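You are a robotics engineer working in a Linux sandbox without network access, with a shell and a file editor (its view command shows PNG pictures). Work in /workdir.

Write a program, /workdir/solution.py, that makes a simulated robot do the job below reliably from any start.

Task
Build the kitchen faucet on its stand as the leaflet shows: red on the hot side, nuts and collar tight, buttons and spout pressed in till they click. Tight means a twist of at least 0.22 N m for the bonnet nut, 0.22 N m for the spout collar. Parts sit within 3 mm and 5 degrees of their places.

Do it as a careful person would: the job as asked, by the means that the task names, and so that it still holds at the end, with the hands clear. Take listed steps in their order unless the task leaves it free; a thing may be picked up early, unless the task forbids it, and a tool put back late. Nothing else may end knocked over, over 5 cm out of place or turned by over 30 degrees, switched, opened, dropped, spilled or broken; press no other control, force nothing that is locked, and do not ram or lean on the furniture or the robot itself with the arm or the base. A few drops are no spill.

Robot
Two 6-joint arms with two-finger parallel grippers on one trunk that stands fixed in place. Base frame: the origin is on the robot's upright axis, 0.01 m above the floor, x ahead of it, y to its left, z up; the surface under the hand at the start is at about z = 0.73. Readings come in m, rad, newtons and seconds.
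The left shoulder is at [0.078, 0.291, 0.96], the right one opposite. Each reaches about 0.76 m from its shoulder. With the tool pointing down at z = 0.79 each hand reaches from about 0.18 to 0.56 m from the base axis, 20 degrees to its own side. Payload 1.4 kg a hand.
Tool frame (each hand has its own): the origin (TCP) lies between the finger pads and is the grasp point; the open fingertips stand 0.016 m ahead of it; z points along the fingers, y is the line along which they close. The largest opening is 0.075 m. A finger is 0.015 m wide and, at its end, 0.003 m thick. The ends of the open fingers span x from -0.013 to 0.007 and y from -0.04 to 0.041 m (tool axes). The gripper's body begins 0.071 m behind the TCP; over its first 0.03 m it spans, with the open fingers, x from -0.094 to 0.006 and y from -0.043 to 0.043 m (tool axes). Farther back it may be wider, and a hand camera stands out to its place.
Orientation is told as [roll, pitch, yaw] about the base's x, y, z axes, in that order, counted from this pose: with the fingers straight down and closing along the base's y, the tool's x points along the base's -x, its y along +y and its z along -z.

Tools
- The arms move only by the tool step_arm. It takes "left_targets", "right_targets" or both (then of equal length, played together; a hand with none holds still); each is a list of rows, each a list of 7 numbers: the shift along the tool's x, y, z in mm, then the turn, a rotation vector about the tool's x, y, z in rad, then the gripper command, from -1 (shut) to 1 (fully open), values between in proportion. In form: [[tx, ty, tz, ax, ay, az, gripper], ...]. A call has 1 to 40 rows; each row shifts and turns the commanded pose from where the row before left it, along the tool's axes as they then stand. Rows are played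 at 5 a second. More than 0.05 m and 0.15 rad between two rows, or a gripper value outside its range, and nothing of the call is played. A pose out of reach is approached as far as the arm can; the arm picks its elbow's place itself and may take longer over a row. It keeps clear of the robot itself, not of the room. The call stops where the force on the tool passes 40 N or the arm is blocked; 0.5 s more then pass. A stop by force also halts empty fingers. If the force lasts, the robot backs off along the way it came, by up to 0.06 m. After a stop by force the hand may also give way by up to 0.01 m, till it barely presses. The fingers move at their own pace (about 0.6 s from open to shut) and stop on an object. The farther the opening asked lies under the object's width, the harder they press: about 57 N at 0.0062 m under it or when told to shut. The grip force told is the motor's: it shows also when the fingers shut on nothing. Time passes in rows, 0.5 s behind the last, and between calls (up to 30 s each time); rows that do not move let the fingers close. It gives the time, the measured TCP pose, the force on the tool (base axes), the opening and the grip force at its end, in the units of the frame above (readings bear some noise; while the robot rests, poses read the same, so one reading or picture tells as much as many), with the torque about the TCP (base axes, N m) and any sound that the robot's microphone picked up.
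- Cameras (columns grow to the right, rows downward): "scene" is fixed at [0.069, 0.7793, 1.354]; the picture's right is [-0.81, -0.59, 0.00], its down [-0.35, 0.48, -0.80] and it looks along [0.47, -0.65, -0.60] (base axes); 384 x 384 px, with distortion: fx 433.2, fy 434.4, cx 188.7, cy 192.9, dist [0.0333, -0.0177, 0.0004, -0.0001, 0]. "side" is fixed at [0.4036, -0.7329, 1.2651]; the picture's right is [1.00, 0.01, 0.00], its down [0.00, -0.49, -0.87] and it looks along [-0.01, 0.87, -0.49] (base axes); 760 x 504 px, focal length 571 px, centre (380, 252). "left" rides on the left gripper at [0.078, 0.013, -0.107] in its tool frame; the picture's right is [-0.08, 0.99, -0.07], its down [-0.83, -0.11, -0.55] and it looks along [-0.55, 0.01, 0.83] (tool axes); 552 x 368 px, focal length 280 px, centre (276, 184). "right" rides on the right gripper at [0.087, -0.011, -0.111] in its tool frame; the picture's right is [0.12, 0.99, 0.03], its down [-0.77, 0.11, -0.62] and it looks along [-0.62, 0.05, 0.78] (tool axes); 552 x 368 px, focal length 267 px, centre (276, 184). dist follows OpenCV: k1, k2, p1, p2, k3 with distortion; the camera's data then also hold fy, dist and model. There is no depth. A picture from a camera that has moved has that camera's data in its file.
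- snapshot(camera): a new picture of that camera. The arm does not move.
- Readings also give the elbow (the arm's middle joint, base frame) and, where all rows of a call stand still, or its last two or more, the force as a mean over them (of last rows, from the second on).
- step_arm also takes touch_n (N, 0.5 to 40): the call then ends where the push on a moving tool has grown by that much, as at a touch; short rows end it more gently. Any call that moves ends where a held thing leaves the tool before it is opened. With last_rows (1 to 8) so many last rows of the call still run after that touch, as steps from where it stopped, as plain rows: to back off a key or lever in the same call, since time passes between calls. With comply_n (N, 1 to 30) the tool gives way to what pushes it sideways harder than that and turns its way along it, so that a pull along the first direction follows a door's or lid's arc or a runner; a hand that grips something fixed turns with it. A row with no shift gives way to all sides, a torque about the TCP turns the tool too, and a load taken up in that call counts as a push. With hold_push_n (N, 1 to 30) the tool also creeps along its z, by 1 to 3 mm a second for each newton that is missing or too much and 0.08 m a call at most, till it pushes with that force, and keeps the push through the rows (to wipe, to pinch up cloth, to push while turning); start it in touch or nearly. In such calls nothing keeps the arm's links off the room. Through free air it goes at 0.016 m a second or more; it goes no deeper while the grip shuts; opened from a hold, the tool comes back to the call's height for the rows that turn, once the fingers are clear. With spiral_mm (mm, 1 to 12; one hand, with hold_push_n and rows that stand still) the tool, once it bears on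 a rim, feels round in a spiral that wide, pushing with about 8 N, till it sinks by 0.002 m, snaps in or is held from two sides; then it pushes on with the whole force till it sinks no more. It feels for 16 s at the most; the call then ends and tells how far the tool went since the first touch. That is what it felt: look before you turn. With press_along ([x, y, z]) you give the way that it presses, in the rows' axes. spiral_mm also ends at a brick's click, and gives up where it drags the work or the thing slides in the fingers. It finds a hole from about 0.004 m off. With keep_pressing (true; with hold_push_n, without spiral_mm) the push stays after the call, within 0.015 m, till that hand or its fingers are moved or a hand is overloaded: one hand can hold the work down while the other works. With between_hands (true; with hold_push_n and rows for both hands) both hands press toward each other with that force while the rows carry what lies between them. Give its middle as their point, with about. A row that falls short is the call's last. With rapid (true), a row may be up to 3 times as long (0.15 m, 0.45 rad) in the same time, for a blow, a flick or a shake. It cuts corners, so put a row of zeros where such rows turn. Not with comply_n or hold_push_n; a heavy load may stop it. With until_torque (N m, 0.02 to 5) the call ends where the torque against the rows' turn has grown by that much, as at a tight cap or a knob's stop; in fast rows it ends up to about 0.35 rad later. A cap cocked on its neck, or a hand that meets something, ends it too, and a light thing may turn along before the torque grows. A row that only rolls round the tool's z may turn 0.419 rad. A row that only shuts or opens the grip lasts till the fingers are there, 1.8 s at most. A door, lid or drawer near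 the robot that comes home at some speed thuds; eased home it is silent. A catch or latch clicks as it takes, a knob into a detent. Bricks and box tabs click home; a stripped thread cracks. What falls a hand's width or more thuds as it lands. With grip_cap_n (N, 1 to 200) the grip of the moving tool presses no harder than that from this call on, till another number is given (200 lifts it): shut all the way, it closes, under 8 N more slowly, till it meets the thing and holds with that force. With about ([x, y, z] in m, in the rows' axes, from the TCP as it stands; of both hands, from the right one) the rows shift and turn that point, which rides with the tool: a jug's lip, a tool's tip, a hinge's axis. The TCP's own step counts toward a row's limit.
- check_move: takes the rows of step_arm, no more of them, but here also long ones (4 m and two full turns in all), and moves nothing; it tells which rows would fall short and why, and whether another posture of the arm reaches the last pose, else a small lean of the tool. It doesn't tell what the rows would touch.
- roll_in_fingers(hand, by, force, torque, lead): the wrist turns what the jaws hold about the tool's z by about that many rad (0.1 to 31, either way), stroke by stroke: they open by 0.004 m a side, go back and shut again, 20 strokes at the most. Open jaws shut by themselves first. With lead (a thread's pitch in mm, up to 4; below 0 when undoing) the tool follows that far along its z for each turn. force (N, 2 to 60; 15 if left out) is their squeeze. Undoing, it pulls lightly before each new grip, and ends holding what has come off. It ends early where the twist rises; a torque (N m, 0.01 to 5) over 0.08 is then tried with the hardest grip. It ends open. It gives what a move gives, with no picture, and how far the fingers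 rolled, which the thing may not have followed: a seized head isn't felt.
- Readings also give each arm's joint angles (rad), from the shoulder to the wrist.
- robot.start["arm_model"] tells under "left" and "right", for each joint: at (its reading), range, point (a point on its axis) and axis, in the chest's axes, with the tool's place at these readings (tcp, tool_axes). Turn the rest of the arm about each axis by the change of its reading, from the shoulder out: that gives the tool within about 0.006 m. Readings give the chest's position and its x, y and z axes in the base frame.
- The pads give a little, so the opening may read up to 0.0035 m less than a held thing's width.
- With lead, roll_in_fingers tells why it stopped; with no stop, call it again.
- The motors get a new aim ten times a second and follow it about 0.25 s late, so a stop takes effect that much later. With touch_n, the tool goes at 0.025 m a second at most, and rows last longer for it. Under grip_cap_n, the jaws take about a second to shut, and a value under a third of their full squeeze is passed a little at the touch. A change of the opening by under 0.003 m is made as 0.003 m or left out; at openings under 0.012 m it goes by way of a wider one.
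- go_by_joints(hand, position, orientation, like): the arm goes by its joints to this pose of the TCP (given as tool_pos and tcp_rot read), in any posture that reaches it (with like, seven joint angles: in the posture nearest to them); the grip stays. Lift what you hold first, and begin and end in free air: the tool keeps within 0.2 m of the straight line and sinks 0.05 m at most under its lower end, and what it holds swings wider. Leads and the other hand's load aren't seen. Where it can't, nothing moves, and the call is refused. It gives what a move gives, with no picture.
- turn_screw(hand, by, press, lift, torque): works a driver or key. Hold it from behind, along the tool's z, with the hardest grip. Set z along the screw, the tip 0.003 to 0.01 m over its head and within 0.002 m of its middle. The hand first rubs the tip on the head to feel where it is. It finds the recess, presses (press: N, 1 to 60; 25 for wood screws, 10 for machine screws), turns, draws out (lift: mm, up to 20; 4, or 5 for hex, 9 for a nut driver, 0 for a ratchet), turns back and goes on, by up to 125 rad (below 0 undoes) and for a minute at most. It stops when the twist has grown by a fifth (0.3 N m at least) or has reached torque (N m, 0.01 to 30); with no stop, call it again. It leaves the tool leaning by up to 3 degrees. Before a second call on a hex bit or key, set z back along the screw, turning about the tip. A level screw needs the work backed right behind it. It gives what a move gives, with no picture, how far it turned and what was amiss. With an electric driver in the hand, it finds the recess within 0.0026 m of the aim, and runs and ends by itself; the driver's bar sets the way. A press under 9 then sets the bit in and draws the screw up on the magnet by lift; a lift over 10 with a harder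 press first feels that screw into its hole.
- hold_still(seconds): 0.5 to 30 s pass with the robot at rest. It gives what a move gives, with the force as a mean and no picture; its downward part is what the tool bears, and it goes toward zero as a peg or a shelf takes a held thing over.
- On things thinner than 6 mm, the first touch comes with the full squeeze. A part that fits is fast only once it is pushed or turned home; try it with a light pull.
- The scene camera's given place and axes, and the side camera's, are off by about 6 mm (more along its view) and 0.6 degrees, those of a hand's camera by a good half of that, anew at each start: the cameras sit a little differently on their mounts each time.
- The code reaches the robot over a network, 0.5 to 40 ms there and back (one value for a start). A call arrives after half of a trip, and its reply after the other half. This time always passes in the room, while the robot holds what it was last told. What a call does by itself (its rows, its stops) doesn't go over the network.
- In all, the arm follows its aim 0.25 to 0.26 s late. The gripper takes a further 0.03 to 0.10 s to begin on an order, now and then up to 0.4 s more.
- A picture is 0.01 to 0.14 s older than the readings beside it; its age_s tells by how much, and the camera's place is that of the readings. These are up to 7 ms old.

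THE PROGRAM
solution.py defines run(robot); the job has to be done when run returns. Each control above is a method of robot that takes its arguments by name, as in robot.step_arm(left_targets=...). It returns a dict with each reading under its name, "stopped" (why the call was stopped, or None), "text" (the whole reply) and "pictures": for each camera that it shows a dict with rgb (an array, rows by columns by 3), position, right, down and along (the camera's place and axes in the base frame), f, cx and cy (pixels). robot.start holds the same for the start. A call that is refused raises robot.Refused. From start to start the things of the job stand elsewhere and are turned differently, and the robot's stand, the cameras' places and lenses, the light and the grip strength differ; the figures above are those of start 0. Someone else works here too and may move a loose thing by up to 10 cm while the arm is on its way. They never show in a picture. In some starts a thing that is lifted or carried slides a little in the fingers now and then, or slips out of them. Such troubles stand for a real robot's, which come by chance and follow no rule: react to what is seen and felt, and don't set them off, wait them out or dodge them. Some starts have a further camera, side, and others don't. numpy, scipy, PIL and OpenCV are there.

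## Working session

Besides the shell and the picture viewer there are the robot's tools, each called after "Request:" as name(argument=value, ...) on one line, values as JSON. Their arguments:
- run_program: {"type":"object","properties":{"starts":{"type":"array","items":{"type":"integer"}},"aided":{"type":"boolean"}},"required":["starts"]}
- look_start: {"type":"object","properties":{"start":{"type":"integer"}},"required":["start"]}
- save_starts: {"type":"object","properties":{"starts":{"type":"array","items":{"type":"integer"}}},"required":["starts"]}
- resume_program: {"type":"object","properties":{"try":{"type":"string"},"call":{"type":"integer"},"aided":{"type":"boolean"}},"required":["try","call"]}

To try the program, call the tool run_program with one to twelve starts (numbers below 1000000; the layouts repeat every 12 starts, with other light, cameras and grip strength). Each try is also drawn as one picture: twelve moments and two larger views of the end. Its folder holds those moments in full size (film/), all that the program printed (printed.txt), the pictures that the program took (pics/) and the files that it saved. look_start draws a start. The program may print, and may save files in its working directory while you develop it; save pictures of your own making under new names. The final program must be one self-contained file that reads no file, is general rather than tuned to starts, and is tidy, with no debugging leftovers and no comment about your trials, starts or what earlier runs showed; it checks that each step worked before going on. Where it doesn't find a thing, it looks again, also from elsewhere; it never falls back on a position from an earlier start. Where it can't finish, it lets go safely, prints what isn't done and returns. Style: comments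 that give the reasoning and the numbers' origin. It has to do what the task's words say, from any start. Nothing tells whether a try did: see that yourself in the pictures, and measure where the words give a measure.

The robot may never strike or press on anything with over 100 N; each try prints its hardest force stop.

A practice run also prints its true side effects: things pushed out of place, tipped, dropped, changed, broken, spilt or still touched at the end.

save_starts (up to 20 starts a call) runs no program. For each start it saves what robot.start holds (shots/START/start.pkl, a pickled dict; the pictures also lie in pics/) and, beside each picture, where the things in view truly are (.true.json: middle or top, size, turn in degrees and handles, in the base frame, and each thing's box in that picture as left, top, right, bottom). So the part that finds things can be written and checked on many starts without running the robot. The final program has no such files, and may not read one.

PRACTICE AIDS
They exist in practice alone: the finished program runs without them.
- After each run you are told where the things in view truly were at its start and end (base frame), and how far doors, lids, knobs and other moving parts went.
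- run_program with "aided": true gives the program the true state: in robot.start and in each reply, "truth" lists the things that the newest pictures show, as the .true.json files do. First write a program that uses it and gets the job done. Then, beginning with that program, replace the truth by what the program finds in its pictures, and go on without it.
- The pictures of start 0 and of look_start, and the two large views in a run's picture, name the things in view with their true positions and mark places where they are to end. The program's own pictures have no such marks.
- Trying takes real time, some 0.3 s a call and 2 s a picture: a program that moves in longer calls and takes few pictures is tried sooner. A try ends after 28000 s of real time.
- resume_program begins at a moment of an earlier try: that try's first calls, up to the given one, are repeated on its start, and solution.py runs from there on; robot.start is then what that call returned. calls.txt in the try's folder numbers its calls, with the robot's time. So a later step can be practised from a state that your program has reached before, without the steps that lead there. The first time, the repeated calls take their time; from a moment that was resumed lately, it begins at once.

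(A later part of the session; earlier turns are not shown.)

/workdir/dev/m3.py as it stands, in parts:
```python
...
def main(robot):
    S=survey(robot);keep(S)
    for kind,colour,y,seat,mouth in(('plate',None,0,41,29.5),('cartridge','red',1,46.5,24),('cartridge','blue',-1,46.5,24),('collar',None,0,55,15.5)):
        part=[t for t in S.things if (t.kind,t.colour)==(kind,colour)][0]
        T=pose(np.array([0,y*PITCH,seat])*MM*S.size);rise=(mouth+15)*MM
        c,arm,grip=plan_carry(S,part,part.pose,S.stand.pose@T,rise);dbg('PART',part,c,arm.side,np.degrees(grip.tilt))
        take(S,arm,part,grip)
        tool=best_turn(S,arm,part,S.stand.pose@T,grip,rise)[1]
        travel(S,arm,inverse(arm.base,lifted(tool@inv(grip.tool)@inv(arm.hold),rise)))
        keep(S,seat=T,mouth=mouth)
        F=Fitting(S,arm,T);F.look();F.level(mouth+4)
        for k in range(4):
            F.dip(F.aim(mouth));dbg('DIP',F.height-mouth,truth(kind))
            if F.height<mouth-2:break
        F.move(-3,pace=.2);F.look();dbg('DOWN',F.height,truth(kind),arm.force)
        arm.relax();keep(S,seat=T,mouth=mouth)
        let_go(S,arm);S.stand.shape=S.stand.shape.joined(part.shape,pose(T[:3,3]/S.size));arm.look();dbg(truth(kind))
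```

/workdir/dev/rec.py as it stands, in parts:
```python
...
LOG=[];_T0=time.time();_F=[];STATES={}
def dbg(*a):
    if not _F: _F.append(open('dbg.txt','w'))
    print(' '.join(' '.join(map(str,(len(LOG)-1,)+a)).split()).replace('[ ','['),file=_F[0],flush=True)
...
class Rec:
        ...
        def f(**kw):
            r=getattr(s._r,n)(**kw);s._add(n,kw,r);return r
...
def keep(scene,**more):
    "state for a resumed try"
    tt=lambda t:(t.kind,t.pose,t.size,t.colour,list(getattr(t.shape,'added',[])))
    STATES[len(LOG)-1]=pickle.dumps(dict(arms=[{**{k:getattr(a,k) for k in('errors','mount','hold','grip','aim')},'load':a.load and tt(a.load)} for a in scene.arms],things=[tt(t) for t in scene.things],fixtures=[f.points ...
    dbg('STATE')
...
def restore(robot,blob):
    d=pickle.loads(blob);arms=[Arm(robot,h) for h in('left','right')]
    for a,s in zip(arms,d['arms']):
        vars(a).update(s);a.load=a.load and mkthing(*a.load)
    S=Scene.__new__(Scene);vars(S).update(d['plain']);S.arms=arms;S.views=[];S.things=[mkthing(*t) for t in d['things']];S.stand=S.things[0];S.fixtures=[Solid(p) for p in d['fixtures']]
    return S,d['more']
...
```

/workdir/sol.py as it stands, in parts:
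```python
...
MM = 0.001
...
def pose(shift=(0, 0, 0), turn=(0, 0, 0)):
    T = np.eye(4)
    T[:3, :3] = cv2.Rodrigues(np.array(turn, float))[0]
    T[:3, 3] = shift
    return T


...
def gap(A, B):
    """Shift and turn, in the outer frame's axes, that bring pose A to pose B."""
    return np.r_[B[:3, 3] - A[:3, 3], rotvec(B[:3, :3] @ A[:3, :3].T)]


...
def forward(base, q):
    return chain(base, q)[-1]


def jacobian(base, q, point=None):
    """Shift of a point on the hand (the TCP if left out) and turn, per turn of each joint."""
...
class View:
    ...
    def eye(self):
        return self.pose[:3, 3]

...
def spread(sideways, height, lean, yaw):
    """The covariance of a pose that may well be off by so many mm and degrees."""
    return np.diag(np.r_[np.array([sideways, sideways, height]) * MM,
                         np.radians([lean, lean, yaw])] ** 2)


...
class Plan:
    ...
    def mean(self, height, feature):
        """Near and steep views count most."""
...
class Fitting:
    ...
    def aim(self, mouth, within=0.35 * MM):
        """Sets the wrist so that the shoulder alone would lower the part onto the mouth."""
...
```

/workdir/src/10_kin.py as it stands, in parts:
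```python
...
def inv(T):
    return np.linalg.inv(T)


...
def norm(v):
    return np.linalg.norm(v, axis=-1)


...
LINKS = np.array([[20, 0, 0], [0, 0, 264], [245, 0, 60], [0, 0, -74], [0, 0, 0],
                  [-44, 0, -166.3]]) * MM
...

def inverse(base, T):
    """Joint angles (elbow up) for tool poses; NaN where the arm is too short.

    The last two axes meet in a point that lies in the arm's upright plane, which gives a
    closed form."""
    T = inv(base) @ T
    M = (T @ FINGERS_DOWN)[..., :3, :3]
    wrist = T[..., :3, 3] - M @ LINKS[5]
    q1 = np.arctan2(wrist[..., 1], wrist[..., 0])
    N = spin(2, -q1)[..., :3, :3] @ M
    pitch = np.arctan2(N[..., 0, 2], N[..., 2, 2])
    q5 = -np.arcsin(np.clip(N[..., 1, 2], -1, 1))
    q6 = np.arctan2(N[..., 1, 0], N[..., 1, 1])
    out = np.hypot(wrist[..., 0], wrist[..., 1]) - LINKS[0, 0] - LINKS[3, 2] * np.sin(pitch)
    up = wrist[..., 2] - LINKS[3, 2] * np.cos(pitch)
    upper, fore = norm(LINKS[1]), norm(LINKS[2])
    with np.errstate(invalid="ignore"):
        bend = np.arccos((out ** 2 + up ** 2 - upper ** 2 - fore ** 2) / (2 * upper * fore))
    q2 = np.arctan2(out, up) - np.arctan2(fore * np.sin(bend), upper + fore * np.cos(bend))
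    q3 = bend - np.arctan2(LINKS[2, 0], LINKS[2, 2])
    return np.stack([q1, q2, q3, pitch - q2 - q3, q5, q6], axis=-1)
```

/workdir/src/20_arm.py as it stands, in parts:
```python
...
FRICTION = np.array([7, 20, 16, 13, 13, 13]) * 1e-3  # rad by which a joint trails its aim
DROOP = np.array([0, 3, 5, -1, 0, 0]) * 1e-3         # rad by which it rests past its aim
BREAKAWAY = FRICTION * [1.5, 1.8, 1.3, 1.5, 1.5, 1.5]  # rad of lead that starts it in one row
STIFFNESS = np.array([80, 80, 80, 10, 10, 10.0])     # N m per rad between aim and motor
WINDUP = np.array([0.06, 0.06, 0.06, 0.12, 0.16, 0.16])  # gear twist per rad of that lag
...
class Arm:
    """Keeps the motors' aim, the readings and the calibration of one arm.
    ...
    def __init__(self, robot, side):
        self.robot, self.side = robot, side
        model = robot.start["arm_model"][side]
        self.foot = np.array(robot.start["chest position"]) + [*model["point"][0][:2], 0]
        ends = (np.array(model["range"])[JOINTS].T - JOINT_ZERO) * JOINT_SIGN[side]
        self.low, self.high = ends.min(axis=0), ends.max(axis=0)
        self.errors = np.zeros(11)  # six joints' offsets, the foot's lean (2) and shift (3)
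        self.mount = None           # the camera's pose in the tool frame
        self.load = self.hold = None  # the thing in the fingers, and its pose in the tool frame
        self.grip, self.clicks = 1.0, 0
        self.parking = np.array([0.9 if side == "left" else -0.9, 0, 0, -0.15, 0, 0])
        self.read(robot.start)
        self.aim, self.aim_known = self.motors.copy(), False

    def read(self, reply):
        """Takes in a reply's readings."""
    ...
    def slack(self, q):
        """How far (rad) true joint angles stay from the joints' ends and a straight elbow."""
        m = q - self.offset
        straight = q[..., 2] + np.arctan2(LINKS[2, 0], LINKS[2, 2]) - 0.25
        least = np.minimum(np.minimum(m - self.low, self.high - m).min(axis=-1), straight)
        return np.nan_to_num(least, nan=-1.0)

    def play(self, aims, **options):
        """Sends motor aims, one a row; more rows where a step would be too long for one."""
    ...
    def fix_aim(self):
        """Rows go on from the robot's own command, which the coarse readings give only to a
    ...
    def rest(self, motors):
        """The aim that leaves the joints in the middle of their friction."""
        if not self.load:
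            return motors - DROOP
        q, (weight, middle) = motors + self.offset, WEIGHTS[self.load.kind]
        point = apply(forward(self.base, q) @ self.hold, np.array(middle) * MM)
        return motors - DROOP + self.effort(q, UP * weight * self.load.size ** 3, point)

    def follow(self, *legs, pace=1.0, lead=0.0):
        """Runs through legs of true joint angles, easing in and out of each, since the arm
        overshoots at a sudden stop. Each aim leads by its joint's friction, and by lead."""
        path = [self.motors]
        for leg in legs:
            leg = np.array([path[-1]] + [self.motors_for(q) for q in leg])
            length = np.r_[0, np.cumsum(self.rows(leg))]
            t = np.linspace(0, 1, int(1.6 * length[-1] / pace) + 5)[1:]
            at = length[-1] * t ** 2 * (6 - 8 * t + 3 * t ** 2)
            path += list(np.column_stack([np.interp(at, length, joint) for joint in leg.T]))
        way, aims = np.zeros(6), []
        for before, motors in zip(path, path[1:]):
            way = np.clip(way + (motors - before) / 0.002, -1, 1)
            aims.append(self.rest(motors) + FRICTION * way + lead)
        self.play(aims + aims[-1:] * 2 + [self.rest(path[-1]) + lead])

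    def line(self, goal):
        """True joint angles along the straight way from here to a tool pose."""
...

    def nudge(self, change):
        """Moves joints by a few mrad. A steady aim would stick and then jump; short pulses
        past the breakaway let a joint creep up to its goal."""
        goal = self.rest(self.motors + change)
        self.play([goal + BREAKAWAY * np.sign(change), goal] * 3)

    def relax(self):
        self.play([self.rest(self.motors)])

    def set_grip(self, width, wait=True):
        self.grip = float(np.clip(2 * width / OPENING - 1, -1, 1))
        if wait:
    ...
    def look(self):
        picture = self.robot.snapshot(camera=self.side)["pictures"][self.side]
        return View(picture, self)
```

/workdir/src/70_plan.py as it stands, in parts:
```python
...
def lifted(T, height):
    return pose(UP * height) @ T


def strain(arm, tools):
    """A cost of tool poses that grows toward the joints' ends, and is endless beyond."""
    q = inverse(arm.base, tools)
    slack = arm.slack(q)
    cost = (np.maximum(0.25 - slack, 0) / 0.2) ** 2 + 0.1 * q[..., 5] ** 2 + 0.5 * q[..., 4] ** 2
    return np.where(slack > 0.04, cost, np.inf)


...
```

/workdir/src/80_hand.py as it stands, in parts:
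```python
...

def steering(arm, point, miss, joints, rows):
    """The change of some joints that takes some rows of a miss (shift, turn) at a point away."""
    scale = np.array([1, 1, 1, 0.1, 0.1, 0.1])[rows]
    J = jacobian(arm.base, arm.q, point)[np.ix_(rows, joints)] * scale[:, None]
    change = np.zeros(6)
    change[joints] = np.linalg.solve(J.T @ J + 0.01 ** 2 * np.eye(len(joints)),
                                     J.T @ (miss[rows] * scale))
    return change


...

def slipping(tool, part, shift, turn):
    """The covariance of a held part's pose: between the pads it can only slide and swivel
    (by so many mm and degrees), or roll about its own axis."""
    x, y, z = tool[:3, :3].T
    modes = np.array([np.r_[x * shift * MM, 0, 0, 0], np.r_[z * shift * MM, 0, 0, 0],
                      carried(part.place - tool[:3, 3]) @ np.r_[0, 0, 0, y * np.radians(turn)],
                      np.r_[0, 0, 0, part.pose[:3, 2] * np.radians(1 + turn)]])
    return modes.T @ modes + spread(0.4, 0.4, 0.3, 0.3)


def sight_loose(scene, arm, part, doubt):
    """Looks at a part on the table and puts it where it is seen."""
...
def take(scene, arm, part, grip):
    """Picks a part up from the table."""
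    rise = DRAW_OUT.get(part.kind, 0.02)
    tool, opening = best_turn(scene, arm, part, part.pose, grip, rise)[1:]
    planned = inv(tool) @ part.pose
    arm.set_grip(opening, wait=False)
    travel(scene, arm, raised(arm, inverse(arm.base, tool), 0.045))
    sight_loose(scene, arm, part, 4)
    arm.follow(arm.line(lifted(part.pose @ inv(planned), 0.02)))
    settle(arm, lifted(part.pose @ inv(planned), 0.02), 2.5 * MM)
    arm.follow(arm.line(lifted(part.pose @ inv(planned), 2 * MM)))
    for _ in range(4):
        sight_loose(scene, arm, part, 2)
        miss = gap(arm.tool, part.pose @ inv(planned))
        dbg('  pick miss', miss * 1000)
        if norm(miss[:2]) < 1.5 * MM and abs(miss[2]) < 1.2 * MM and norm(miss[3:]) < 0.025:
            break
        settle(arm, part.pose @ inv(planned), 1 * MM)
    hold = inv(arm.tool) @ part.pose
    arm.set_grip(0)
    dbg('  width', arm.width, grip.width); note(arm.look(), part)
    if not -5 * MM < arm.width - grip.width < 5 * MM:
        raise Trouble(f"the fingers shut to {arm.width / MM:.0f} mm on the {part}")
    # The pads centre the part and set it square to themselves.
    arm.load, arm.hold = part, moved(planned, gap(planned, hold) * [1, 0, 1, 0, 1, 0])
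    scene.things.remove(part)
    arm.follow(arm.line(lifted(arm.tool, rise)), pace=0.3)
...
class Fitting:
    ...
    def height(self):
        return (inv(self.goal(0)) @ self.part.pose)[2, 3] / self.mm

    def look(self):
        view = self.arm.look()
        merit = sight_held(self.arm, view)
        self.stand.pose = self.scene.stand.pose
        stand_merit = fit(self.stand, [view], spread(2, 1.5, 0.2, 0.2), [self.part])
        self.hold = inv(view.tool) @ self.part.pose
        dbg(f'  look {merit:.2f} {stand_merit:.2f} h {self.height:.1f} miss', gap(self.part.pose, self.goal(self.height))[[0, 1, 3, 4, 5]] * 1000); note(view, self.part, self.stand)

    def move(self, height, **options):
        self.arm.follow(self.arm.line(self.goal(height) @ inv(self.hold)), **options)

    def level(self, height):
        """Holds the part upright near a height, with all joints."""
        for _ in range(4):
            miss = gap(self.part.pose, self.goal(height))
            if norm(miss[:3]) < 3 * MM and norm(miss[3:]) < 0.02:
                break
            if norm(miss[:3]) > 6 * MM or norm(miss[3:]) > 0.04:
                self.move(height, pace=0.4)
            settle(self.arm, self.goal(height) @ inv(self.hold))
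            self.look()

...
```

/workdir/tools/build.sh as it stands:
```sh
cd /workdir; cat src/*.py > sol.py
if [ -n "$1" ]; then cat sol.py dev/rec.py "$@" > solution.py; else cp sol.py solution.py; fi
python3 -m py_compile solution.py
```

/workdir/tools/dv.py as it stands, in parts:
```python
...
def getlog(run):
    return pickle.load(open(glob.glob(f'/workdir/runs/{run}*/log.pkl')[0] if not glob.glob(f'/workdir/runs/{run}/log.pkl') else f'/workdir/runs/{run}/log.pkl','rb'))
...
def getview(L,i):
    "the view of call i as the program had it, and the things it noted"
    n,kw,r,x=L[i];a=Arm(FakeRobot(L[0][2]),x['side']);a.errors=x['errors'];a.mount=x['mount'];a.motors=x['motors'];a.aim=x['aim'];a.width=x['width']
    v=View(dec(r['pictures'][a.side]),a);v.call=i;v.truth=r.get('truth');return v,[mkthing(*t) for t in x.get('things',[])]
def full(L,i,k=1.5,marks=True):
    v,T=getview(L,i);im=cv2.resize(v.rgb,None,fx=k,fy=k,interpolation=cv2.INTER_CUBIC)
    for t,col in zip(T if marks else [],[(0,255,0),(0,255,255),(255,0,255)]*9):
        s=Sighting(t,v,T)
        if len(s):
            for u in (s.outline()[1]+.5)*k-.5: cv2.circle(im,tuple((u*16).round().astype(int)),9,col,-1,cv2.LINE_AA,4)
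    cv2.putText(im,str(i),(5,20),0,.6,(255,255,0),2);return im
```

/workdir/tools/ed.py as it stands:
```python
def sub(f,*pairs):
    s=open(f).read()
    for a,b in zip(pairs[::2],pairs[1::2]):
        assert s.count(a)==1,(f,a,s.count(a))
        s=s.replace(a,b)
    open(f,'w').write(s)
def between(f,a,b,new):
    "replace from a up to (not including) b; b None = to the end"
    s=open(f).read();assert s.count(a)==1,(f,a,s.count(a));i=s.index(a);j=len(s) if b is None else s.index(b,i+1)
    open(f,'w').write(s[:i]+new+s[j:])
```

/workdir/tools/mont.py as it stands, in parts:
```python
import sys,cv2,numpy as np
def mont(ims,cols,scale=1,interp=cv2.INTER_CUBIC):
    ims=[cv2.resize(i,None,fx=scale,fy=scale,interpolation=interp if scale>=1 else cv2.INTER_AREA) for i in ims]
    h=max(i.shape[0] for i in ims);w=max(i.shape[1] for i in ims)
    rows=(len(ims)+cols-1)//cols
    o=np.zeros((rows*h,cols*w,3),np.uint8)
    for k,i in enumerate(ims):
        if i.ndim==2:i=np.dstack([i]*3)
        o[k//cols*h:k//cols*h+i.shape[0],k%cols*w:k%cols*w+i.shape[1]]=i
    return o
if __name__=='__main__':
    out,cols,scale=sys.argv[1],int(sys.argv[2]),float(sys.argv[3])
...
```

Request:
run_program(starts=[0,5,7])

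```text
start 0: the program ran to its end; ended at 100 s after 47 calls; force stops 0; side effects: none; picture: runs/010_start0/film.png
truly, at the start (base frame, m): deck plate middle [0.591, 0.14, 0.748], turned -79.0 degrees; hot cartridge middle [0.318, 0.411, 0.761], turned 73.0 degrees; trim bell middle [0.548, -0.078, 0.747], turned -118.0 degrees; faucet lever middle [0.342, 0.079, 0.738], turned 149.0 degrees; cold cartridge middle [0.525, 0.473, 0.761], turned -48.0 degrees; trim bell middle [0.397, -0.263, 0.747], turned 13.0 degrees; faucet lever middle [0.37, -0.053, 0.738], turned 108.0 degrees; bonnet nut middle [0.229, 0.372, 0.739], turned -168.0 degrees; hot button middle [0.532, 0.294, 0.736], turned -15.0 degrees; bonnet nut middle [0.386, 0.131, 0.739], turned -21.0 degrees; cold button middle [0.486, 0.432, 0.736], turned -110.0 degrees; spout collar middle [0.408, 0.36, 0.743], turned -81.0 degrees; gooseneck spout middle [0.637, -0.205, 0.821], turned -173.0 degrees
truly, at the end (base frame, m): deck plate middle [0.591, 0.14, 0.748], turned -79.0 degrees; hot cartridge middle [0.26, 0.417, 0.741], turned 65.0 degrees; trim bell middle [0.548, -0.078, 0.747], turned -118.0 degrees; faucet lever middle [0.342, 0.079, 0.738], turned 149.0 degrees; cold cartridge middle [0.525, 0.473, 0.761], turned -48.0 degrees; trim bell middle [0.397, -0.263, 0.747], turned 13.0 degrees; faucet lever middle [0.37, -0.053, 0.738], turned 108.0 degrees; bonnet nut middle [0.229, 0.372, 0.739], turned -168.0 degrees; hot button middle [0.532, 0.294, 0.736], turned -15.0 degrees; bonnet nut middle [0.386, 0.131, 0.739], turned -21.0 degrees; cold button middle [0.486, 0.432, 0.736], turned -110.0 degrees; spout collar middle [0.408, 0.36, 0.743],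 turned -81.0 degrees; gooseneck spout middle [0.637, -0.205, 0.821], turned -173.0 degrees
^^^^^^^^^^^^^^^^^^^^^^^^^^^^^^^^^^^^^^^
  File "solution.py", line 1610, in _play2
    try: _play(self,aims,**k)
         ~~~~~^^^^^^^^^^^^^^^
  File "solution.py", line 245, in play
    raise Trouble(reply["stopped"] or f"the {self.side} arm fell short")
<run_path>.Trouble: the left arm fell short

start 5: the simulator could not run this start; take another

start 7: the program ran to its end; ended at 103 s after 47 calls; force stops 0; side effects: fct cartridge hot is still touched; picture: runs/010_start7/film.png
truly, at the start (base frame, m): deck plate middle [0.642, 0.163, 0.748], turned -106.0 degrees; hot cartridge middle [0.305, 0.312, 0.761], turned 32.0 degrees; trim bell middle [0.403, -0.267, 0.747], turned -63.0 degrees; faucet lever middle [0.484, -0.065, 0.738], turned -160.0 degrees; cold cartridge middle [0.417, 0.324, 0.761], turned -42.0 degrees; trim bell middle [0.713, -0.057, 0.747], turned -67.0 degrees; faucet lever middle [0.427, 0.136, 0.738], turned -99.0 degrees; bonnet nut middle [0.507, 0.425, 0.739], turned 148.0 degrees; hot button middle [0.537, 0.506, 0.736], turned 69.0 degrees; bonnet nut middle [0.408, 0.391, 0.739], turned -39.0 degrees; cold button middle [0.677, 0.365, 0.736], turned 146.0 degrees; spout collar middle [0.362, 0.2, 0.743], turned 5.0 degrees; gooseneck spout middle [0.603, -0.183, 0.821], turned 176.0 degrees
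truly, at the end (base frame, m): deck plate middle [0.642, 0.163, 0.748], turned -106.0 degrees; hot cartridge middle [0.296, 0.312, 0.762], turned 33.0 degrees; trim bell middle [0.403, -0.267, 0.747], turned -63.0 degrees; faucet lever middle [0.484, -0.065, 0.738], turned -160.0 degrees; cold cartridge middle [0.417, 0.324, 0.761], turned -42.0 degrees; trim bell middle [0.713, -0.057, 0.747], turned -67.0 degrees; faucet lever middle [0.427, 0.136, 0.738], turned -99.0 degrees; bonnet nut middle [0.507, 0.425, 0.739], turned 148.0 degrees; hot button middle [0.537, 0.506, 0.736], turned 69.0 degrees; bonnet nut middle [0.408, 0.391, 0.739], turned -39.0 degrees; cold button middle [0.677, 0.365, 0.736], turned 146.0 degrees; spout collar middle [0.362, 0.2, 0.743], turned 5.0 degrees; gooseneck spout middle [0.603, -0.183, 0.821], turned 176.0 degrees
^^^^^^^^^^^^^^^^^^^^^^^^^^^^^^^^^^^^^^^
  File "solution.py", line 1610, in _play2
    try: _play(self,aims,**k)
         ~~~~~^^^^^^^^^^^^^^^
  File "solution.py", line 245, in play
    raise Trouble(reply["stopped"] or f"the {self.side} arm fell short")
<run_path>.Trouble: the left arm fell short
```

```bash
cd /workdir && tail -1 runs/010_start0/dbg.txt | cut -c1-100; grep ">>" runs/010_start*/dbg.txt | cut -c1-330; cat > /tmp/a.py <<'E'
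from dv import *
for r in sys.argv[1:]:
  L=getlog(r)
  for i,(n,kw,d,x) in enumerate(L):
    if 'aims' in x and x['by']in('follow','nudge'):
        g=x['aims'][-1]+DROOP
        if x['by']=='follow':print(i,len(x['aims']),g.round(1),((g-x['before'])*1000).round().astype(int),((x['after']-g)*1000).round().astype(int))
E
./py /tmp/a.py 010_start0 010_start7| tr -s ' ' | head -60
```

```text
47 Traceback (most recent call last): File "solution.py", line 1636, in run try: main(Rec(robot)) ~~
runs/010_start0/dbg.txt:47 >> step_arm ["left hand out of reach, approached as far as the arm can: row 12 (row 12: the arm would meet the robot's body; short by 0.035 m and 0.122 rad)"]
runs/010_start7/dbg.txt:47 >> step_arm ["left hand out of reach, approached as far as the arm can: row 12 (row 12: the arm would meet the robot's body; short by 0.005 m and 0.017 rad)"]
2 19 [ 0.9 -0. 0. -0.2 0. 0. ] [1354 -134 -77 52 14 -449] [-1 -4 -2 3 5 0]
4 22 [-0.9 -0. 0. -0.2 0. 0. ] [-1623 -195 0 42 -16 707] [ 3 -2 10 2 -10 5]
5 13 [ 0.3 0.1 0.3 -0.4 0. 0. ] [-626 109 282 -222 -1 24] [-1 1 -3 1 -6 6]
6 8 [ 0.3 0.1 0.3 -0.3 0. 0.1] [14 30 33 40 35 34] [-3 1 -1 2 -2 2]
7 12 [ 0.3 0.1 0.3 -0.4 0. 0.1] [ 15 -39 -34 -85 8 -5] [ -1 3 -10 4 1 -3]
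8 24 [ 0.2 0.1 0.2 -0.3 0. -0. ] [-59 42 -32 64 -19 -75] [ 1 0 -3 1 0 -2]
19 11 [ 0. 0.3 0. -0.5 -0. 0.3] [-260 204 -227 -146 -17 248] [ 0 2 -10 8 1 1]
20 8 [ 0. 0.3 0.1 -0.5 -0. 0.3] [20 19 31 35 -2 26] [-3 2 -5 3 4 1]
21 10 [ 0. 0.3 0.1 -0.6 0. 0.3] [ -3 10 18 -94 29 -45] [ 0 0 -9 7 0 3]
22 15 [-0. 0.3 0. -0.5 0. 0.2] [-32 5 -22 67 -1 -27] [ 4 -5 1 1 1 2]
33 13 [ 0.1 0.7 -0.5 -0.4 -0. 0.8] [ 124 370 -536 166 -4 471] [ 0 -6 -12 8 2 -2]
34 7 [ 0.1 0.7 -0.5 -0.4 -0. 0.7] [-21 29 57 -43 -4 -22] [ 0 -6 -6 5 3 5]
35 11 [ 0.2 0.7 -0.5 -0.3 -0. 0.7] [ 60 -33 -76 56 7 -6] [ 0 10 -3 5 1 -1]
36 13 [ 0.2 0.6 -0.5 -0.4 0. 0.7] [-18 -14 42 -66 38 -1] [ 2 13 -19 14 -1 -1]
47 35 [ 0.8 1.1 1.3 -0.1 0.3 0.2] [ 615 430 1793 214 281 -597] [-341 -236 -998 -111 -159 335]
2 17 [ 0.9 -0. 0. -0.2 0. 0. ] [1062 -97 37 -92 0 -161] [ 1 -4 -7 5 9 -5]
4 25 [-0.9 -0. 0. -0.2 0. 0. ] [-1719 -396 264 -21 -16 801] [ 3 1 -2 -2 -12 0]
5 15 [ 0.1 0. 0.3 -0.4 0. 0.8] [-810 49 352 -228 -8 827] [ 3 -2 4 -2 1 2]
6 8 [ 0.1 0. 0.3 -0.4 0. 0.8] [ 14 -38 -15 -36 4 0] [-3 -4 -3 3 -3 2]
7 9 [ 0.1 0. 0.3 -0.4 0. 0.8] [ 22 40 -34 38 38 -27] [ 2 -5 5 -3 -5 -5]
8 18 [ 0.1 0. 0.3 -0.3 -0. 0.8] [-29 9 14 39 -76 46] [ 1 7 -9 2 10 1]
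19 22 [-0.1 0.3 0.1 -0.5 0. -0.4] [ -168 237 -284 -154 10 -1229] [ 2 5 -11 6 -1 -2]
20 7 [-0. 0.3 0.1 -0.5 0. -0.4] [35 26 11 -2 23 38] [ 0 2 -9 0 -6 -1]
21 12 [-0.1 0.2 0.1 -0.5 0. -0.4] [-84 -68 49 8 15 -61] [ 6 0 0 -4 -3 -4]
22 15 [-0. 0.3 0. -0.5 0. -0.5] [ 82 38 -55 35 -28 -4] [-2 2 -5 5 4 -6]
33 12 [ 0. 0.7 -0.6 -0.3 0. -0.4] [ 105 435 -658 225 -4 24] [-4 -2 -5 0 4 2]
34 7 [ 0. 0.7 -0.6 -0.3 0. -0.4] [-20 2 -3 -13 28 -29] [ 4 -2 4 -2 -5 -1]
35 9 [ 0. 0.7 -0.6 -0.4 0.1 -0.4] [ 29 -26 -18 -30 16 -22] [ -4 20 -22 5 -2 1]
36 18 [ 0. 0.7 -0.6 -0.3 -0. -0.4] [ 7 -22 11 62 -50 69] [ 0 10 1 6 1 -4]
47 33 [ 0.2 1. 1.3 -0.1 0.1 0. ] [ 196 324 1899 178 67 441] [ -79 -148 -941 -79 -18 -227]
```

```bash
cd /workdir && cat > dev/m4.py <<'E'
def main(robot):
    rng=np.random.default_rng(int(abs(robot.start['left_tool_pos'][0])*1e4))
    L,R=Arm(robot,'left'),Arm(robot,'right')
    for A in(L,R):A.fix_aim();A.follow(np.linspace(A.q,A.parking,9)[1:])
    for p,(A,q) in enumerate(((L,[0.1,.1,.2,-.35,0,0]),(L,[0.1,.6,-.5,-.35,0,.7]),(R,[-.5,1.0,-1.0,-.6,0,-.5]))):
        q=np.array(q);A.follow(np.linspace(A.q,q,9)[1:])
        for v,(a,b,n) in enumerate(((2.6,1.1,10),(2.2,1.3,6),(3,1.1,18),(2.1,1.2,14))):
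          for k in range(9):
            g=q+rng.uniform(-.008,.008,6)
            A.play([g+f*(-1)**i*FRICTION*[1,1,-1,1,-1,1] for i,f in enumerate(np.linspace(a,b,n))]+[g]);LOG[-1][3].update(key=(p,v),rows=len(LOG[-1][1][A.side+'_targets'])-n-1)
E
tools/build.sh dev/m4.py; cat > /tmp/a.py <<'E'
from dv import *
for r in sys.argv[1:]:
  L=getlog(r);D={}
  for n,kw,d,x in L:
    if 'key' in x:D.setdefault(x['key'],[]).append(np.r_[(x['after']-x['aims'][-1])*1000,x['rows']])
  for k,v in D.items():print(k,np.mean(v,0),np.std(v,0,ddof=1)[:6])
E
```

```text
(no output)
```

Request:
run_program(starts=[0,7], aided=true)

```text
start 0: the program ran to its end; ended at 381 s after 115 calls; force stops 0; side effects: none; picture: runs/011_start0/film.png
truly, at the start (base frame, m): deck plate middle [0.591, 0.14, 0.748], turned -79.0 degrees; hot cartridge middle [0.318, 0.411, 0.761], turned 73.0 degrees; trim bell middle [0.548, -0.078, 0.747], turned -118.0 degrees; faucet lever middle [0.342, 0.079, 0.738], turned 149.0 degrees; cold cartridge middle [0.525, 0.473, 0.761], turned -48.0 degrees; trim bell middle [0.397, -0.263, 0.747], turned 13.0 degrees; faucet lever middle [0.37, -0.053, 0.738], turned 108.0 degrees; bonnet nut middle [0.229, 0.372, 0.739], turned -168.0 degrees; hot button middle [0.532, 0.294, 0.736], turned -15.0 degrees; bonnet nut middle [0.386, 0.131, 0.739], turned -21.0 degrees; cold button middle [0.486, 0.432, 0.736], turned -110.0 degrees; spout collar middle [0.408, 0.36, 0.743], turned -81.0 degrees; gooseneck spout middle [0.637, -0.205, 0.821], turned -173.0 degrees
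truly, at the end (base frame, m): deck plate middle [0.591, 0.14, 0.748], turned -79.0 degrees; hot cartridge middle [0.318, 0.411, 0.761], turned 73.0 degrees; trim bell middle [0.548, -0.078, 0.747], turned -118.0 degrees; faucet lever middle [0.342, 0.079, 0.738], turned 149.0 degrees; cold cartridge middle [0.525, 0.473, 0.761], turned -48.0 degrees; trim bell middle [0.397, -0.263, 0.747], turned 13.0 degrees; faucet lever middle [0.37, -0.053, 0.738], turned 108.0 degrees; bonnet nut middle [0.229, 0.372, 0.739], turned -168.0 degrees; hot button middle [0.532, 0.294, 0.736], turned -15.0 degrees; bonnet nut middle [0.386, 0.131, 0.739], turned -21.0 degrees; cold button middle [0.486, 0.432, 0.736], turned -110.0 degrees; spout collar middle [0.408, 0.36, 0.743], turned -81.0 degrees; gooseneck spout middle [0.637, -0.205, 0.821], turned -173.0 degrees; leaflet middle [0.789, 0.292, 0.859], turned -74.0 degrees

start 7: the program ran to its end; ended at 386 s after 115 calls; force stops 0; side effects: none; picture: runs/011_start7/film.png
truly, at the start (base frame, m): deck plate middle [0.642, 0.163, 0.748], turned -106.0 degrees; hot cartridge middle [0.305, 0.312, 0.761], turned 32.0 degrees; trim bell middle [0.403, -0.267, 0.747], turned -63.0 degrees; faucet lever middle [0.484, -0.065, 0.738], turned -160.0 degrees; cold cartridge middle [0.417, 0.324, 0.761], turned -42.0 degrees; trim bell middle [0.713, -0.057, 0.747], turned -67.0 degrees; faucet lever middle [0.427, 0.135, 0.738], turned -99.0 degrees; bonnet nut middle [0.507, 0.425, 0.739], turned 148.0 degrees; hot button middle [0.537, 0.506, 0.736], turned 69.0 degrees; bonnet nut middle [0.408, 0.391, 0.739], turned -39.0 degrees; cold button middle [0.677, 0.365, 0.736], turned 146.0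 degrees; spout collar middle [0.362, 0.2, 0.743], turned 5.0 degrees; gooseneck spout middle [0.603, -0.183, 0.822], turned 176.0 degrees
truly, at the end (base frame, m): deck plate middle [0.642, 0.163, 0.748], turned -106.0 degrees; hot cartridge middle [0.305, 0.312, 0.761], turned 32.0 degrees; trim bell middle [0.403, -0.267, 0.747], turned -63.0 degrees; faucet lever middle [0.484, -0.065, 0.738], turned -160.0 degrees; cold cartridge middle [0.417, 0.324, 0.761], turned -42.0 degrees; trim bell middle [0.713, -0.057, 0.747], turned -67.0 degrees; faucet lever middle [0.427, 0.135, 0.738], turned -99.0 degrees; bonnet nut middle [0.507, 0.425, 0.739], turned 148.0 degrees; hot button middle [0.537, 0.506, 0.736], turned 69.0 degrees; bonnet nut middle [0.408, 0.391, 0.739], turned -39.0 degrees; cold button middle [0.677, 0.365, 0.736], turned 146.0 degrees; spout collar middle [0.362, 0.2, 0.743], turned 5.0 degrees; gooseneck spout middle [0.603, -0.183, 0.822], turned 176.0 degrees; leaflet middle [0.837, 0.261, 0.863], turned -96.0 degrees
```

```bash
cd /workdir && ./py /tmp/a.py 011_start0 011_start7 | tr -s ' '
```

```text
(0, 0) [ 0.8 -0.6 4.3 -0.6 0. -0.6 1. ] [1.7 1. 1.3 0.9 1.5 1.6]
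(0, 1) [ 1.1 6.2 -1.7 2.7 0.1 1.4 0. ] [1.5 1.9 2.7 2.2 3.3 3.1]
(0, 2) [ 1.1 2.1 1.6 0.4 0.4 -1.1 5. ] [0.7 1.8 2.6 1.2 0.8 1.3]
(0, 3) [ 1.6 7.7 -0.6 2.1 -1.8 2.3 0. ] [1.9 1.8 3.4 1.6 3.4 2.2]
(1, 0) [ 1. 6.9 -0.9 3.8 -1.2 2.6 0. ] [2.4 4.4 3.5 3. 2.1 2.4]
(1, 1) [ 0.2 12.6 -0.8 4.8 -2.5 3.1 0. ] [1.6 3.4 4.2 4.1 1.6 2.1]
(1, 2) [-0.8 3.1 3. 1.3 0.4 2.5 4. ] [0.9 2.9 5.3 3.2 0.9 1.6]
(1, 3) [-1.2 3.1 -0.7 3.7 -0.7 2.8 0. ] [1.9 6.1 3.8 3.2 1.6 1.6]
(2, 0) [ 0.4 9.9 5.1 0.7 -2.5 2.1 0. ] [ 2.3 4.1 21.6 9.7 3.7 1.2]
(2, 1) [ 0. 9.8 13.1 -1.4 -0.4 2.4 0. ] [ 3.2 5.7 16.2 7. 3.1 2.2]
(2, 2) [ -2.6 -4.6 31.2 -10.4 1.2 -0.4 3. ] [ 1. 4.7 15.5 7.7 1.4 1.5]
(2, 3) [ -2.9 -8.2 35.3 -12.7 0.3 1.1 0. ] [2.2 5.3 7.2 3.5 3.4 1.9]
(0, 0) [ 1.3 0.6 2.6 -0.1 0. -1.1 1. ] [2. 2.2 3.4 1.6 2.4 1.6]
(0, 1) [ 0.2 9.3 -1.1 1.2 -0.6 0.8 0. ] [3.1 3.6 2.4 2.3 4.7 2.2]
(0, 2) [-0.5 2.9 -1.4 3.2 -0.4 -0.1 5. ] [1.6 2. 3.1 1.5 1.3 0.9]
(0, 3) [-0.3 7.9 -2.9 3.8 -1.6 -0.5 0. ] [3.4 3.1 3. 2.9 3.6 1.7]
(1, 0) [-1. 7.1 0.9 1.9 -1.2 0.6 0. ] [2.2 6. 9.2 3.9 3. 1.8]
(1, 1) [-0.3 6.4 4.6 -2. -2.4 2.5 0. ] [3.1 5.6 2.8 3.9 3.5 2. ]
(1, 2) [-1.3 0.7 6.8 -0.3 0.3 1.4 4. ] [1.9 3.5 4.9 3.1 1.4 0.9]
(1, 3) [-0.7 2.9 6.3 -0.1 -1.5 -1.7 0. ] [2. 4.2 2.4 2.4 3.7 1.4]
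(2, 0) [ 0. 20.9 -10.3 10.8 -1.1 2.8 0. ] [ 2.5 10. 31.3 14.8 2.6 2.1]
(2, 1) [ 0.9 12.6 -3.4 7.7 -2.2 1.9 0. ] [ 3.6 3.2 26.4 14.5 3.1 2.9]
(2, 2) [-0.3 11.4 10.3 -0.8 -0.7 0.2 3. ] [ 1.3 9.5 15.5 8. 1.3 1.6]
(2, 3) [ 0.4 23.1 -24.1 17.7 -1.4 -0.1 0. ] [ 2.1 6.1 33.9 13.3 2.6 2.8]
```

```bash
cd /workdir && cat > /tmp/a.py <<'E'
from dv import *
L=getlog('011_start7');B=np.eye(4)
for n,kw,d,x in L:
    if x.get('key') in((2,0),(2,3),(1,2)):
        s=x['side'];w=np.r_[d[s+'_wrist_force'],d[s+'_ft_torque']];lag=-jacobian(B,x['after']).T@w/STIFFNESS
        print(x['key'],((x['aims'][-1]-x['before'])*1000).round().astype(int),((x['after']-x['aims'][-1])*1000).round().astype(int),gap(forward(B,x['aims'][-1]),forward(B,x['after']))[:3]*1000,(lag*1000).round().astype(int))
E
./py /tmp/a.py | tr -s ' '
```

```text
(1, 2) [-6 -4 -9 -7 -3 1] [-2 5 8 -2 0 0] [-1.1 -0.8 -4.1] [ -6 -14 -20 -106 -30 18]
(1, 2) [ 15 -5 -7 1 5 -10] [ 0 -5 5 1 -2 2] [-1.3 -0.3 0.7] [ 1 -1 -2 -11 0 3]
(1, 2) [-14 0 -11 -5 5 -1] [-1 3 6 2 1 2] [-1.6 -0.6 -3.1] [ -2 -6 -11 -65 -13 12]
(1, 2) [ 5 -7 -5 6 -7 4] [-2 2 3 1 1 3] [-0.9 -1.1 -1.7] [ -1 -5 -12 -77 -5 9]
(1, 2) [10 2 -6 -5 -4 -6] [-3 0 4 1 3 1] [-1. -1.1 -1.4] [ -3 -5 -5 -19 -11 7]
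(1, 2) [-3 7 -2 10 2 6] [-5 -5 14 -5 1 3] [-1.6 -2.2 -1.7] [ 0 -6 -7 -31 -6 2]
(1, 2) [ 12 1 -16 -4 4 -11] [ 0 0 13 -4 0 0] [-1.7 -0.4 -3.4] [ 2 4 10 65 10 -13]
(1, 2) [-12 0 -2 -2 -9 8] [ 1 4 -2 5 -2 1] [-0.7 0.2 -1.1] [ 3 2 14 108 12 -15]
(1, 2) [ 5 -9 -3 -1 1 -10] [ 0 2 10 -2 1 1] [-1.5 0.1 -3.7] [ 0 -6 -4 -1 -2 0]
(2, 0) [ -6 7 49 -21 -6 8] [ 3 30 -30 18 -1 1] [ 1.1 1.5 -8.5] [-3 -4 -1 11 -5 4]
(2, 0) [ 0 -36 32 -19 14 -5] [ 1 34 -6 14 -7 3] [ -2.9 0.7 -18.9] [ 5 12 22 187 20 10]
(2, 0) [ -4 -30 13 -4 6 0] [ 3 23 13 -2 -2 2] [ -1.6 2.8 -17.8] [ -3 -10 -5 -5 -3 -4]
(2, 0) [ 6 -31 -15 -2 -10 -7] [ -3 29 -16 18 3 3] [ -2.4 -0.1 -12.7] [ 1 -2 1 23 4 0]
(2, 0) [ 1 -25 9 -17 5 -12] [ 1 25 -18 15 -2 7] [ -1. 0.6 -10.1] [ 1 4 11 102 6 5]
(2, 0) [ -2 -18 30 -18 -6 6] [ 0 13 -12 6 1 -1] [ 0.2 -0.1 -3.9] [-2 1 1 10 -7 4]
(2, 0) [ 8 -21 9 0 11 1] [ -3 4 48 -12 -2 5] [ -6.2 0.4 -18.1] [ 6 -9 -5 -3 18 -6]
(2, 0) [ -3 -11 -50 7 -2 -10] [ 0 11 -4 0 0 4] [ 0.3 -0.2 -4.7] [-2 -3 -1 0 -4 5]
(2, 0) [ 4 -10 0 -7 -3 -11] [ -2 17 -68 40 -1 1] [ 0.5 -1.8 9.5] [ 6 5 6 41 16 -3]
(2, 3) [ 8 16 -20 20 -10 1] [ -3 24 -20 10 3 -1] [-0.2 -1.1 -8. ] [ 4 -11 -9 -43 13 -5]
(2, 3) [ 1 -37 4 -12 3 9] [ 1 34 -62 31 -3 -5] [ 2.2 -0.9 -0.9] [ 7 -4 0 31 18 -4]
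(2, 3) [ -4 -20 74 -40 7 -7] [ 0 22 17 2 -5 5] [ -4.2 1. -18.8] [ -2 8 15 129 -4 13]
(2, 3) [ -1 -29 -23 11 3 -3] [ 3 24 -21 17 -5 0] [-0.3 1.2 -8.2] [ 2 -11 -14 -97 4 -11]
(2, 3) [ 5 -20 19 -30 -1 -1] [ -1 21 -24 19 -1 -1] [-0.9 -0.2 -6. ] [ 1 -2 -2 -16 3 -3]
(2, 3) [ -1 -32 31 -20 -4 8] [ 1 22 21 -1 1 -1] [ -2.9 2.4 -19.8] [ 5 13 24 205 11 15]
(2, 3) [-10 -24 -26 10 1 2] [ 4 17 -19 25 -1 1] [-1.5 3.2 -5.7] [ 7 14 19 141 18 13]
(2, 3) [ 8 -13 28 -23 -1 -7] [ -2 13 -23 16 -1 0] [-0.7 -1. -1.4] [ 6 -14 -18 -124 15 -13]
(2, 3) [ -4 -5 8 -18 0 -5] [ 0 29 -87 41 0 2] [ 3.4 -1.8 9.2] [ 2 -6 -11 -101 8 -15]
```

```bash
cd /workdir && cat > dev/m4.py <<'E'
def main(robot):
    L,R=Arm(robot,'left'),Arm(robot,'right')
    for A in(L,R):A.fix_aim();A.follow(np.linspace(A.q,A.parking,9)[1:])
    A=R;q=np.array([-.5,1.0,-1.05,-.6,0,-.5]);A.follow(np.linspace(A.q,q,9)[1:]);g=A.aim.copy();E=np.eye(6)
    def rep(name,f,n=6):
        o=[]
        for k in range(n):f(k);o.append(str(((A.motors-g)*1000).round().astype(int)[1:4]))
        dbg(name,*o)
    rep('zero',lambda k:A.play([g]*6))
    rep('hold',lambda k:A.read(robot.hold_still(seconds=1.5)))
    rep('j1 tiny',lambda k:A.play([g+E[0]*.002,g]*3))
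    rep('j6',lambda k:A.play([g+E[5]*.02,g]*3))
    rep('j4',lambda k:A.play([g+E[3]*.02*(-1)**k,g]*3))
    rep('j2',lambda k:A.play([g+E[1]*.036*(-1)**k,g]*3))
    rep('j1 big',lambda k:A.play([g+E[0]*.04,g]*3))
    rep('zero',lambda k:A.play([g]*6))
    for k in range(4):A.play([g]*4);dbg(A.force,np.array(A.reply['right_ft_torque'])*10,gap(forward(pose(A.foot),A.motors),A.told)*1000)
E
tools/build.sh dev/m4.py
```

```text
(no output)
```

Request:
run_program(starts=[7], aided=true)

```text
start 7: the program ran to its end; ended at 107 s after 57 calls; force stops 0; side effects: none; picture: runs/012_start7/film.png
truly, at the start (base frame, m): deck plate middle [0.642, 0.163, 0.748], turned -106.0 degrees; hot cartridge middle [0.305, 0.312, 0.761], turned 32.0 degrees; trim bell middle [0.403, -0.267, 0.747], turned -63.0 degrees; faucet lever middle [0.484, -0.065, 0.738], turned -160.0 degrees; cold cartridge middle [0.417, 0.324, 0.761], turned -42.0 degrees; trim bell middle [0.713, -0.057, 0.747], turned -67.0 degrees; faucet lever middle [0.427, 0.136, 0.738], turned -99.0 degrees; bonnet nut middle [0.507, 0.425, 0.739], turned 148.0 degrees; hot button middle [0.537, 0.506, 0.736], turned 69.0 degrees; bonnet nut middle [0.408, 0.391, 0.739], turned -39.0 degrees; cold button middle [0.677, 0.365, 0.736], turned 146.0 degrees; spout collar middle [0.362, 0.2, 0.743], turned 5.0 degrees; gooseneck spout middle [0.603, -0.183, 0.821], turned 176.0 degrees
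truly, at the end (base frame, m): deck plate middle [0.642, 0.163, 0.748], turned -106.0 degrees; hot cartridge middle [0.305, 0.312, 0.761], turned 32.0 degrees; trim bell middle [0.403, -0.267, 0.747], turned -63.0 degrees; faucet lever middle [0.484, -0.065, 0.738], turned -160.0 degrees; cold cartridge middle [0.417, 0.324, 0.761], turned -42.0 degrees; trim bell middle [0.713, -0.057, 0.747], turned -67.0 degrees; faucet lever middle [0.427, 0.136, 0.738], turned -99.0 degrees; bonnet nut middle [0.507, 0.425, 0.739], turned 148.0 degrees; hot button middle [0.537, 0.506, 0.736], turned 69.0 degrees; bonnet nut middle [0.408, 0.391, 0.739], turned -39.0 degrees; cold button middle [0.677, 0.365, 0.736], turned 146.0 degrees; spout collar middle [0.362, 0.2, 0.743], turned 5.0 degrees; gooseneck spout middle [0.603, -0.183, 0.821], turned 176.0 degrees
```

```bash
cd /workdir && cat runs/012*/dbg.txt
```

```text
11 zero [2 -31 6] [2 -31 6] [2 -31 6] [2 -31 6] [2 -31 6] [2 -31 6]
17 hold [2 -31 6] [2 -31 6] [2 -31 6] [2 -31 6] [2 -31 6] [2 -31 6]
23 j1 tiny [0 -1 6] [0 1 6] [0 1 6] [0 1 6] [2 1 6] [0 1 6]
29 j6 [0 2 6] [0 2 6] [2 -20 8] [0 2 6] [0 2 4] [2 2 4]
35 j4 [0 43 -6] [2 -13 -1] [11 -20 22] [11 13 -11] [9 -5 8] [9 -1 -6]
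41 j2 [11 11 -6] [-10 30 -17] [-1 2 -4] [-1 -13 6] [6 -24 13] [6 -45 18]
47 j1 big [23 -90 41] [21 -19 15] [21 -45 29] [21 -71 29] [46 -66 41] [46 -59 43]
53 zero [46 -59 43] [46 -59 43] [46 -59 43] [46 -59 43] [46 -59 43] [46 -59 43]
54 [0.7 -0.9 -0.6] [0.5 0.5 0.1] [-0.2 -0.5 -0.3 1. 0.8 -0.6]
55 [1. 0.3 0. ] [0.3 0.3 0. ] [-0.2 -0.5 -0.3 1. 0.8 -0.6]
56 [1.1 0.2 -0.3] [0. -0.1 0.2] [-0.2 -0.5 -0.3 1. 0.8 -0.6]
57 [1. 0. 0.] [0.2 0.5 0.2] [-0.2 -0.5 -0.3 1. 0.8 -0.6]
```

```bash
cd /workdir
PYTHONPATH=tools python3 - <<'E'
from ed import *
sub('src/20_arm.py','''DROOP = np.array([0, 3, 5, -1, 0, 0]) * 1e-3         # rad by which it rests past its aim
''','',"            return motors - DROOP\n","            return motors\n","return motors - DROOP + self","return motors + self",
'''        self.grip, self.clicks = 1.0, 0
''','''        self.grip, self.clicks = 1.0, 0
        self.kicks = np.array([-BREAKAWAY, BREAKAWAY])
''','''        self.play(aims + aims[-1:] * 2 + [self.rest(path[-1]) + lead])
''','''        self.kicks = (self.kicks + [-BREAKAWAY, BREAKAWAY]) / 2  # they hold for one posture
        self.play(aims + aims[-1:] * 2 + [self.rest(path[-1]) + lead])
''','''STIFFNESS =''','''SCATTER = np.array([1.7, 2.5, 5, 2.2, 1.5, 2]) * 1e-3  # rad by which a nudge misses
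STIFFNESS =''')
between('src/20_arm.py','    def nudge','    def relax','''    def nudge(self, change):
        """Moves joints by a few mrad. A steady aim would stick and then jump; short pulses
        past the breakaway let a joint creep up to its goal. What it then lacks or has too
        much corrects the next pulses."""
        goal, used = self.motors + change, np.array([change < 0, change > 0])
        rest = self.rest(goal) + self.kicks.mean(axis=0)
        pulse = np.where(change, self.rest(goal) + (self.kicks * used).sum(axis=0), rest)
        self.play([pulse, rest] * 3)
        self.kicks += used * np.clip(0.6 * (goal - self.motors), -0.004, 0.004)

''')
sub('src/70_plan.py','''    return np.where(slack > 0.04, cost, np.inf)''','''    cost += (np.maximum(0.8 - bend_of(q), 0) / 0.2) ** 2  # a stretched arm moves coarsely
    return np.where(slack > 0.04, cost, np.inf)''')
sub('src/20_arm.py','''        straight = q[..., 2] + np.arctan2(LINKS[2, 0], LINKS[2, 2]) - 0.25
''','','.min(axis=-1), straight)','.min(axis=-1), bend_of(q) - 0.25)')
sub('src/10_kin.py','def inverse(','''def bend_of(q):
    """How far the elbow is from straight."""
    return q[..., 2] + np.arctan2(LINKS[2, 0], LINKS[2, 2])


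def inverse(''')
between('src/80_hand.py','def steering','def slipping','''def gauge(sideways, height, lean, yaw):
    """Takes a miss (shift, turn) to shares of the mm and degrees that are allowed."""
    return inv(np.sqrt(spread(sideways, height, lean, yaw)))


def steer(arm, point, miss, gauge):
    """Nudges those joints that promise to leave least of a miss at a point; each joint that
    moves adds its scatter."""
    J, miss, options = gauge @ jacobian(arm.base, arm.q, point), gauge @ miss, []
    for used in list(product((0, 1), repeat=6))[1:]:
        A = J * used
        change = np.linalg.solve(A.T @ A + np.eye(6) / 0.1 ** 2, A.T @ miss)
        scatter = norm(A.T) * (0.7 * SCATTER + 0.1 * np.abs(change))
        options.append((norm(np.r_[A @ change - miss, scatter]), change))
    arm.nudge(min(options, key=lambda option: option[0])[1])


def settle(arm, goal, gauge, tries=8):
    """Corrects by the readings until the tool is at a pose."""
    for _ in range(tries):
        miss = gap(arm.tool, goal)
        if norm(gauge @ miss) < 1:
            break
        steer(arm, goal[:3, 3], miss, gauge)


''')
between('src/80_hand.py','    settle(arm, lifted(part.pose @ inv(planned), 0.02)','    hold = inv(arm.tool)','''    settle(arm, lifted(part.pose @ inv(planned), 0.02), gauge(2.5, 10, 2, 2))
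    arm.follow(arm.line(lifted(part.pose @ inv(planned), 3 * MM)))
    for _ in range(4):
        settle(arm, part.pose @ inv(planned), gauge(1.5, 1.5, 1.5, 1.5))
        sight_loose(scene, arm, part, 2)
        miss = gap(arm.tool, part.pose @ inv(planned))
        dbg('  pick miss', miss * 1000)
        if norm(gauge(2, 2, 2, 4) @ miss) < 1:
            break
''')
between('src/80_hand.py','    def level(self',None,'''    def arc(self):
        """The part's shift and turn as the shoulder alone lifts it, and the shoulder's turn,
        per metre of height."""
        way = jacobian(self.arm.base, self.arm.q, self.part.place)[:, 1]
        return way / way[2], np.eye(6)[1] / way[2]

    def aim(self, mouth, within=0.6):
        """Holds the part where the shoulder alone will lower it onto the mouth."""
        for _ in range(12):
            arc = self.arc()[0]
            miss = gap(self.part.pose, self.goal(mouth)) + arc * 3.5 * MM
            allowed = gauge(within, 3, 1.5, 0.3 if self.part.kind == "plate" else 2) \\
                @ (np.eye(6) - np.outer(arc * [1, 1, 0, 1, 1, 1], np.eye(6)[2]))
            dbg('   aim', allowed @ miss)
            if norm(allowed @ miss) < 1:
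                return
            if norm(gauge(6, 8, 3, 3) @ miss) > 1:
                self.move(mouth + 5)
            else:
                steer(self.arm, self.part.place, miss, allowed)
            self.look()

    def dip(self, height):
        """Lowers the part toward a height with the shoulder alone."""
        arm, turn = self.arm, self.arc()[1] * (height - self.height) * self.mm
        rest = arm.rest(arm.motors) + arm.kicks.mean(axis=0)
        arm.play([rest + t * turn + lead * np.sign(turn) for t in np.linspace(0.2, 1, 5)
                  for lead in (BREAKAWAY, FRICTION / 2)])
        self.look()

''')
sub('src/80_hand.py',"""dbg(f'  look {merit:.2f} {stand_merit:.2f} h {self.height:.1f} miss', gap(self.part.pose, self.goal(self.height))[[0, 1, 3, 4, 5]] * 1000)""","""dbg(f'  look {merit:.2f} {stand_merit:.2f} h {self.height:.1f}', gap(self.part.pose, self.goal(self.height))[:2] * 1000, (gap(self.part.pose, self.goal(self.height))[3:] * 1000).astype(int))""")
sub('dev/m3.py',"F.look();F.level(mouth+4)","F.look()","F.dip(F.aim(mouth))","F.aim(mouth);F.dip(mouth-6)","        F.move(-3,pace=.2)","        else: return\n        F.move(-3,pace=.3)")
E
tools/build.sh dev/m3.py
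```

```text
(no output)
```

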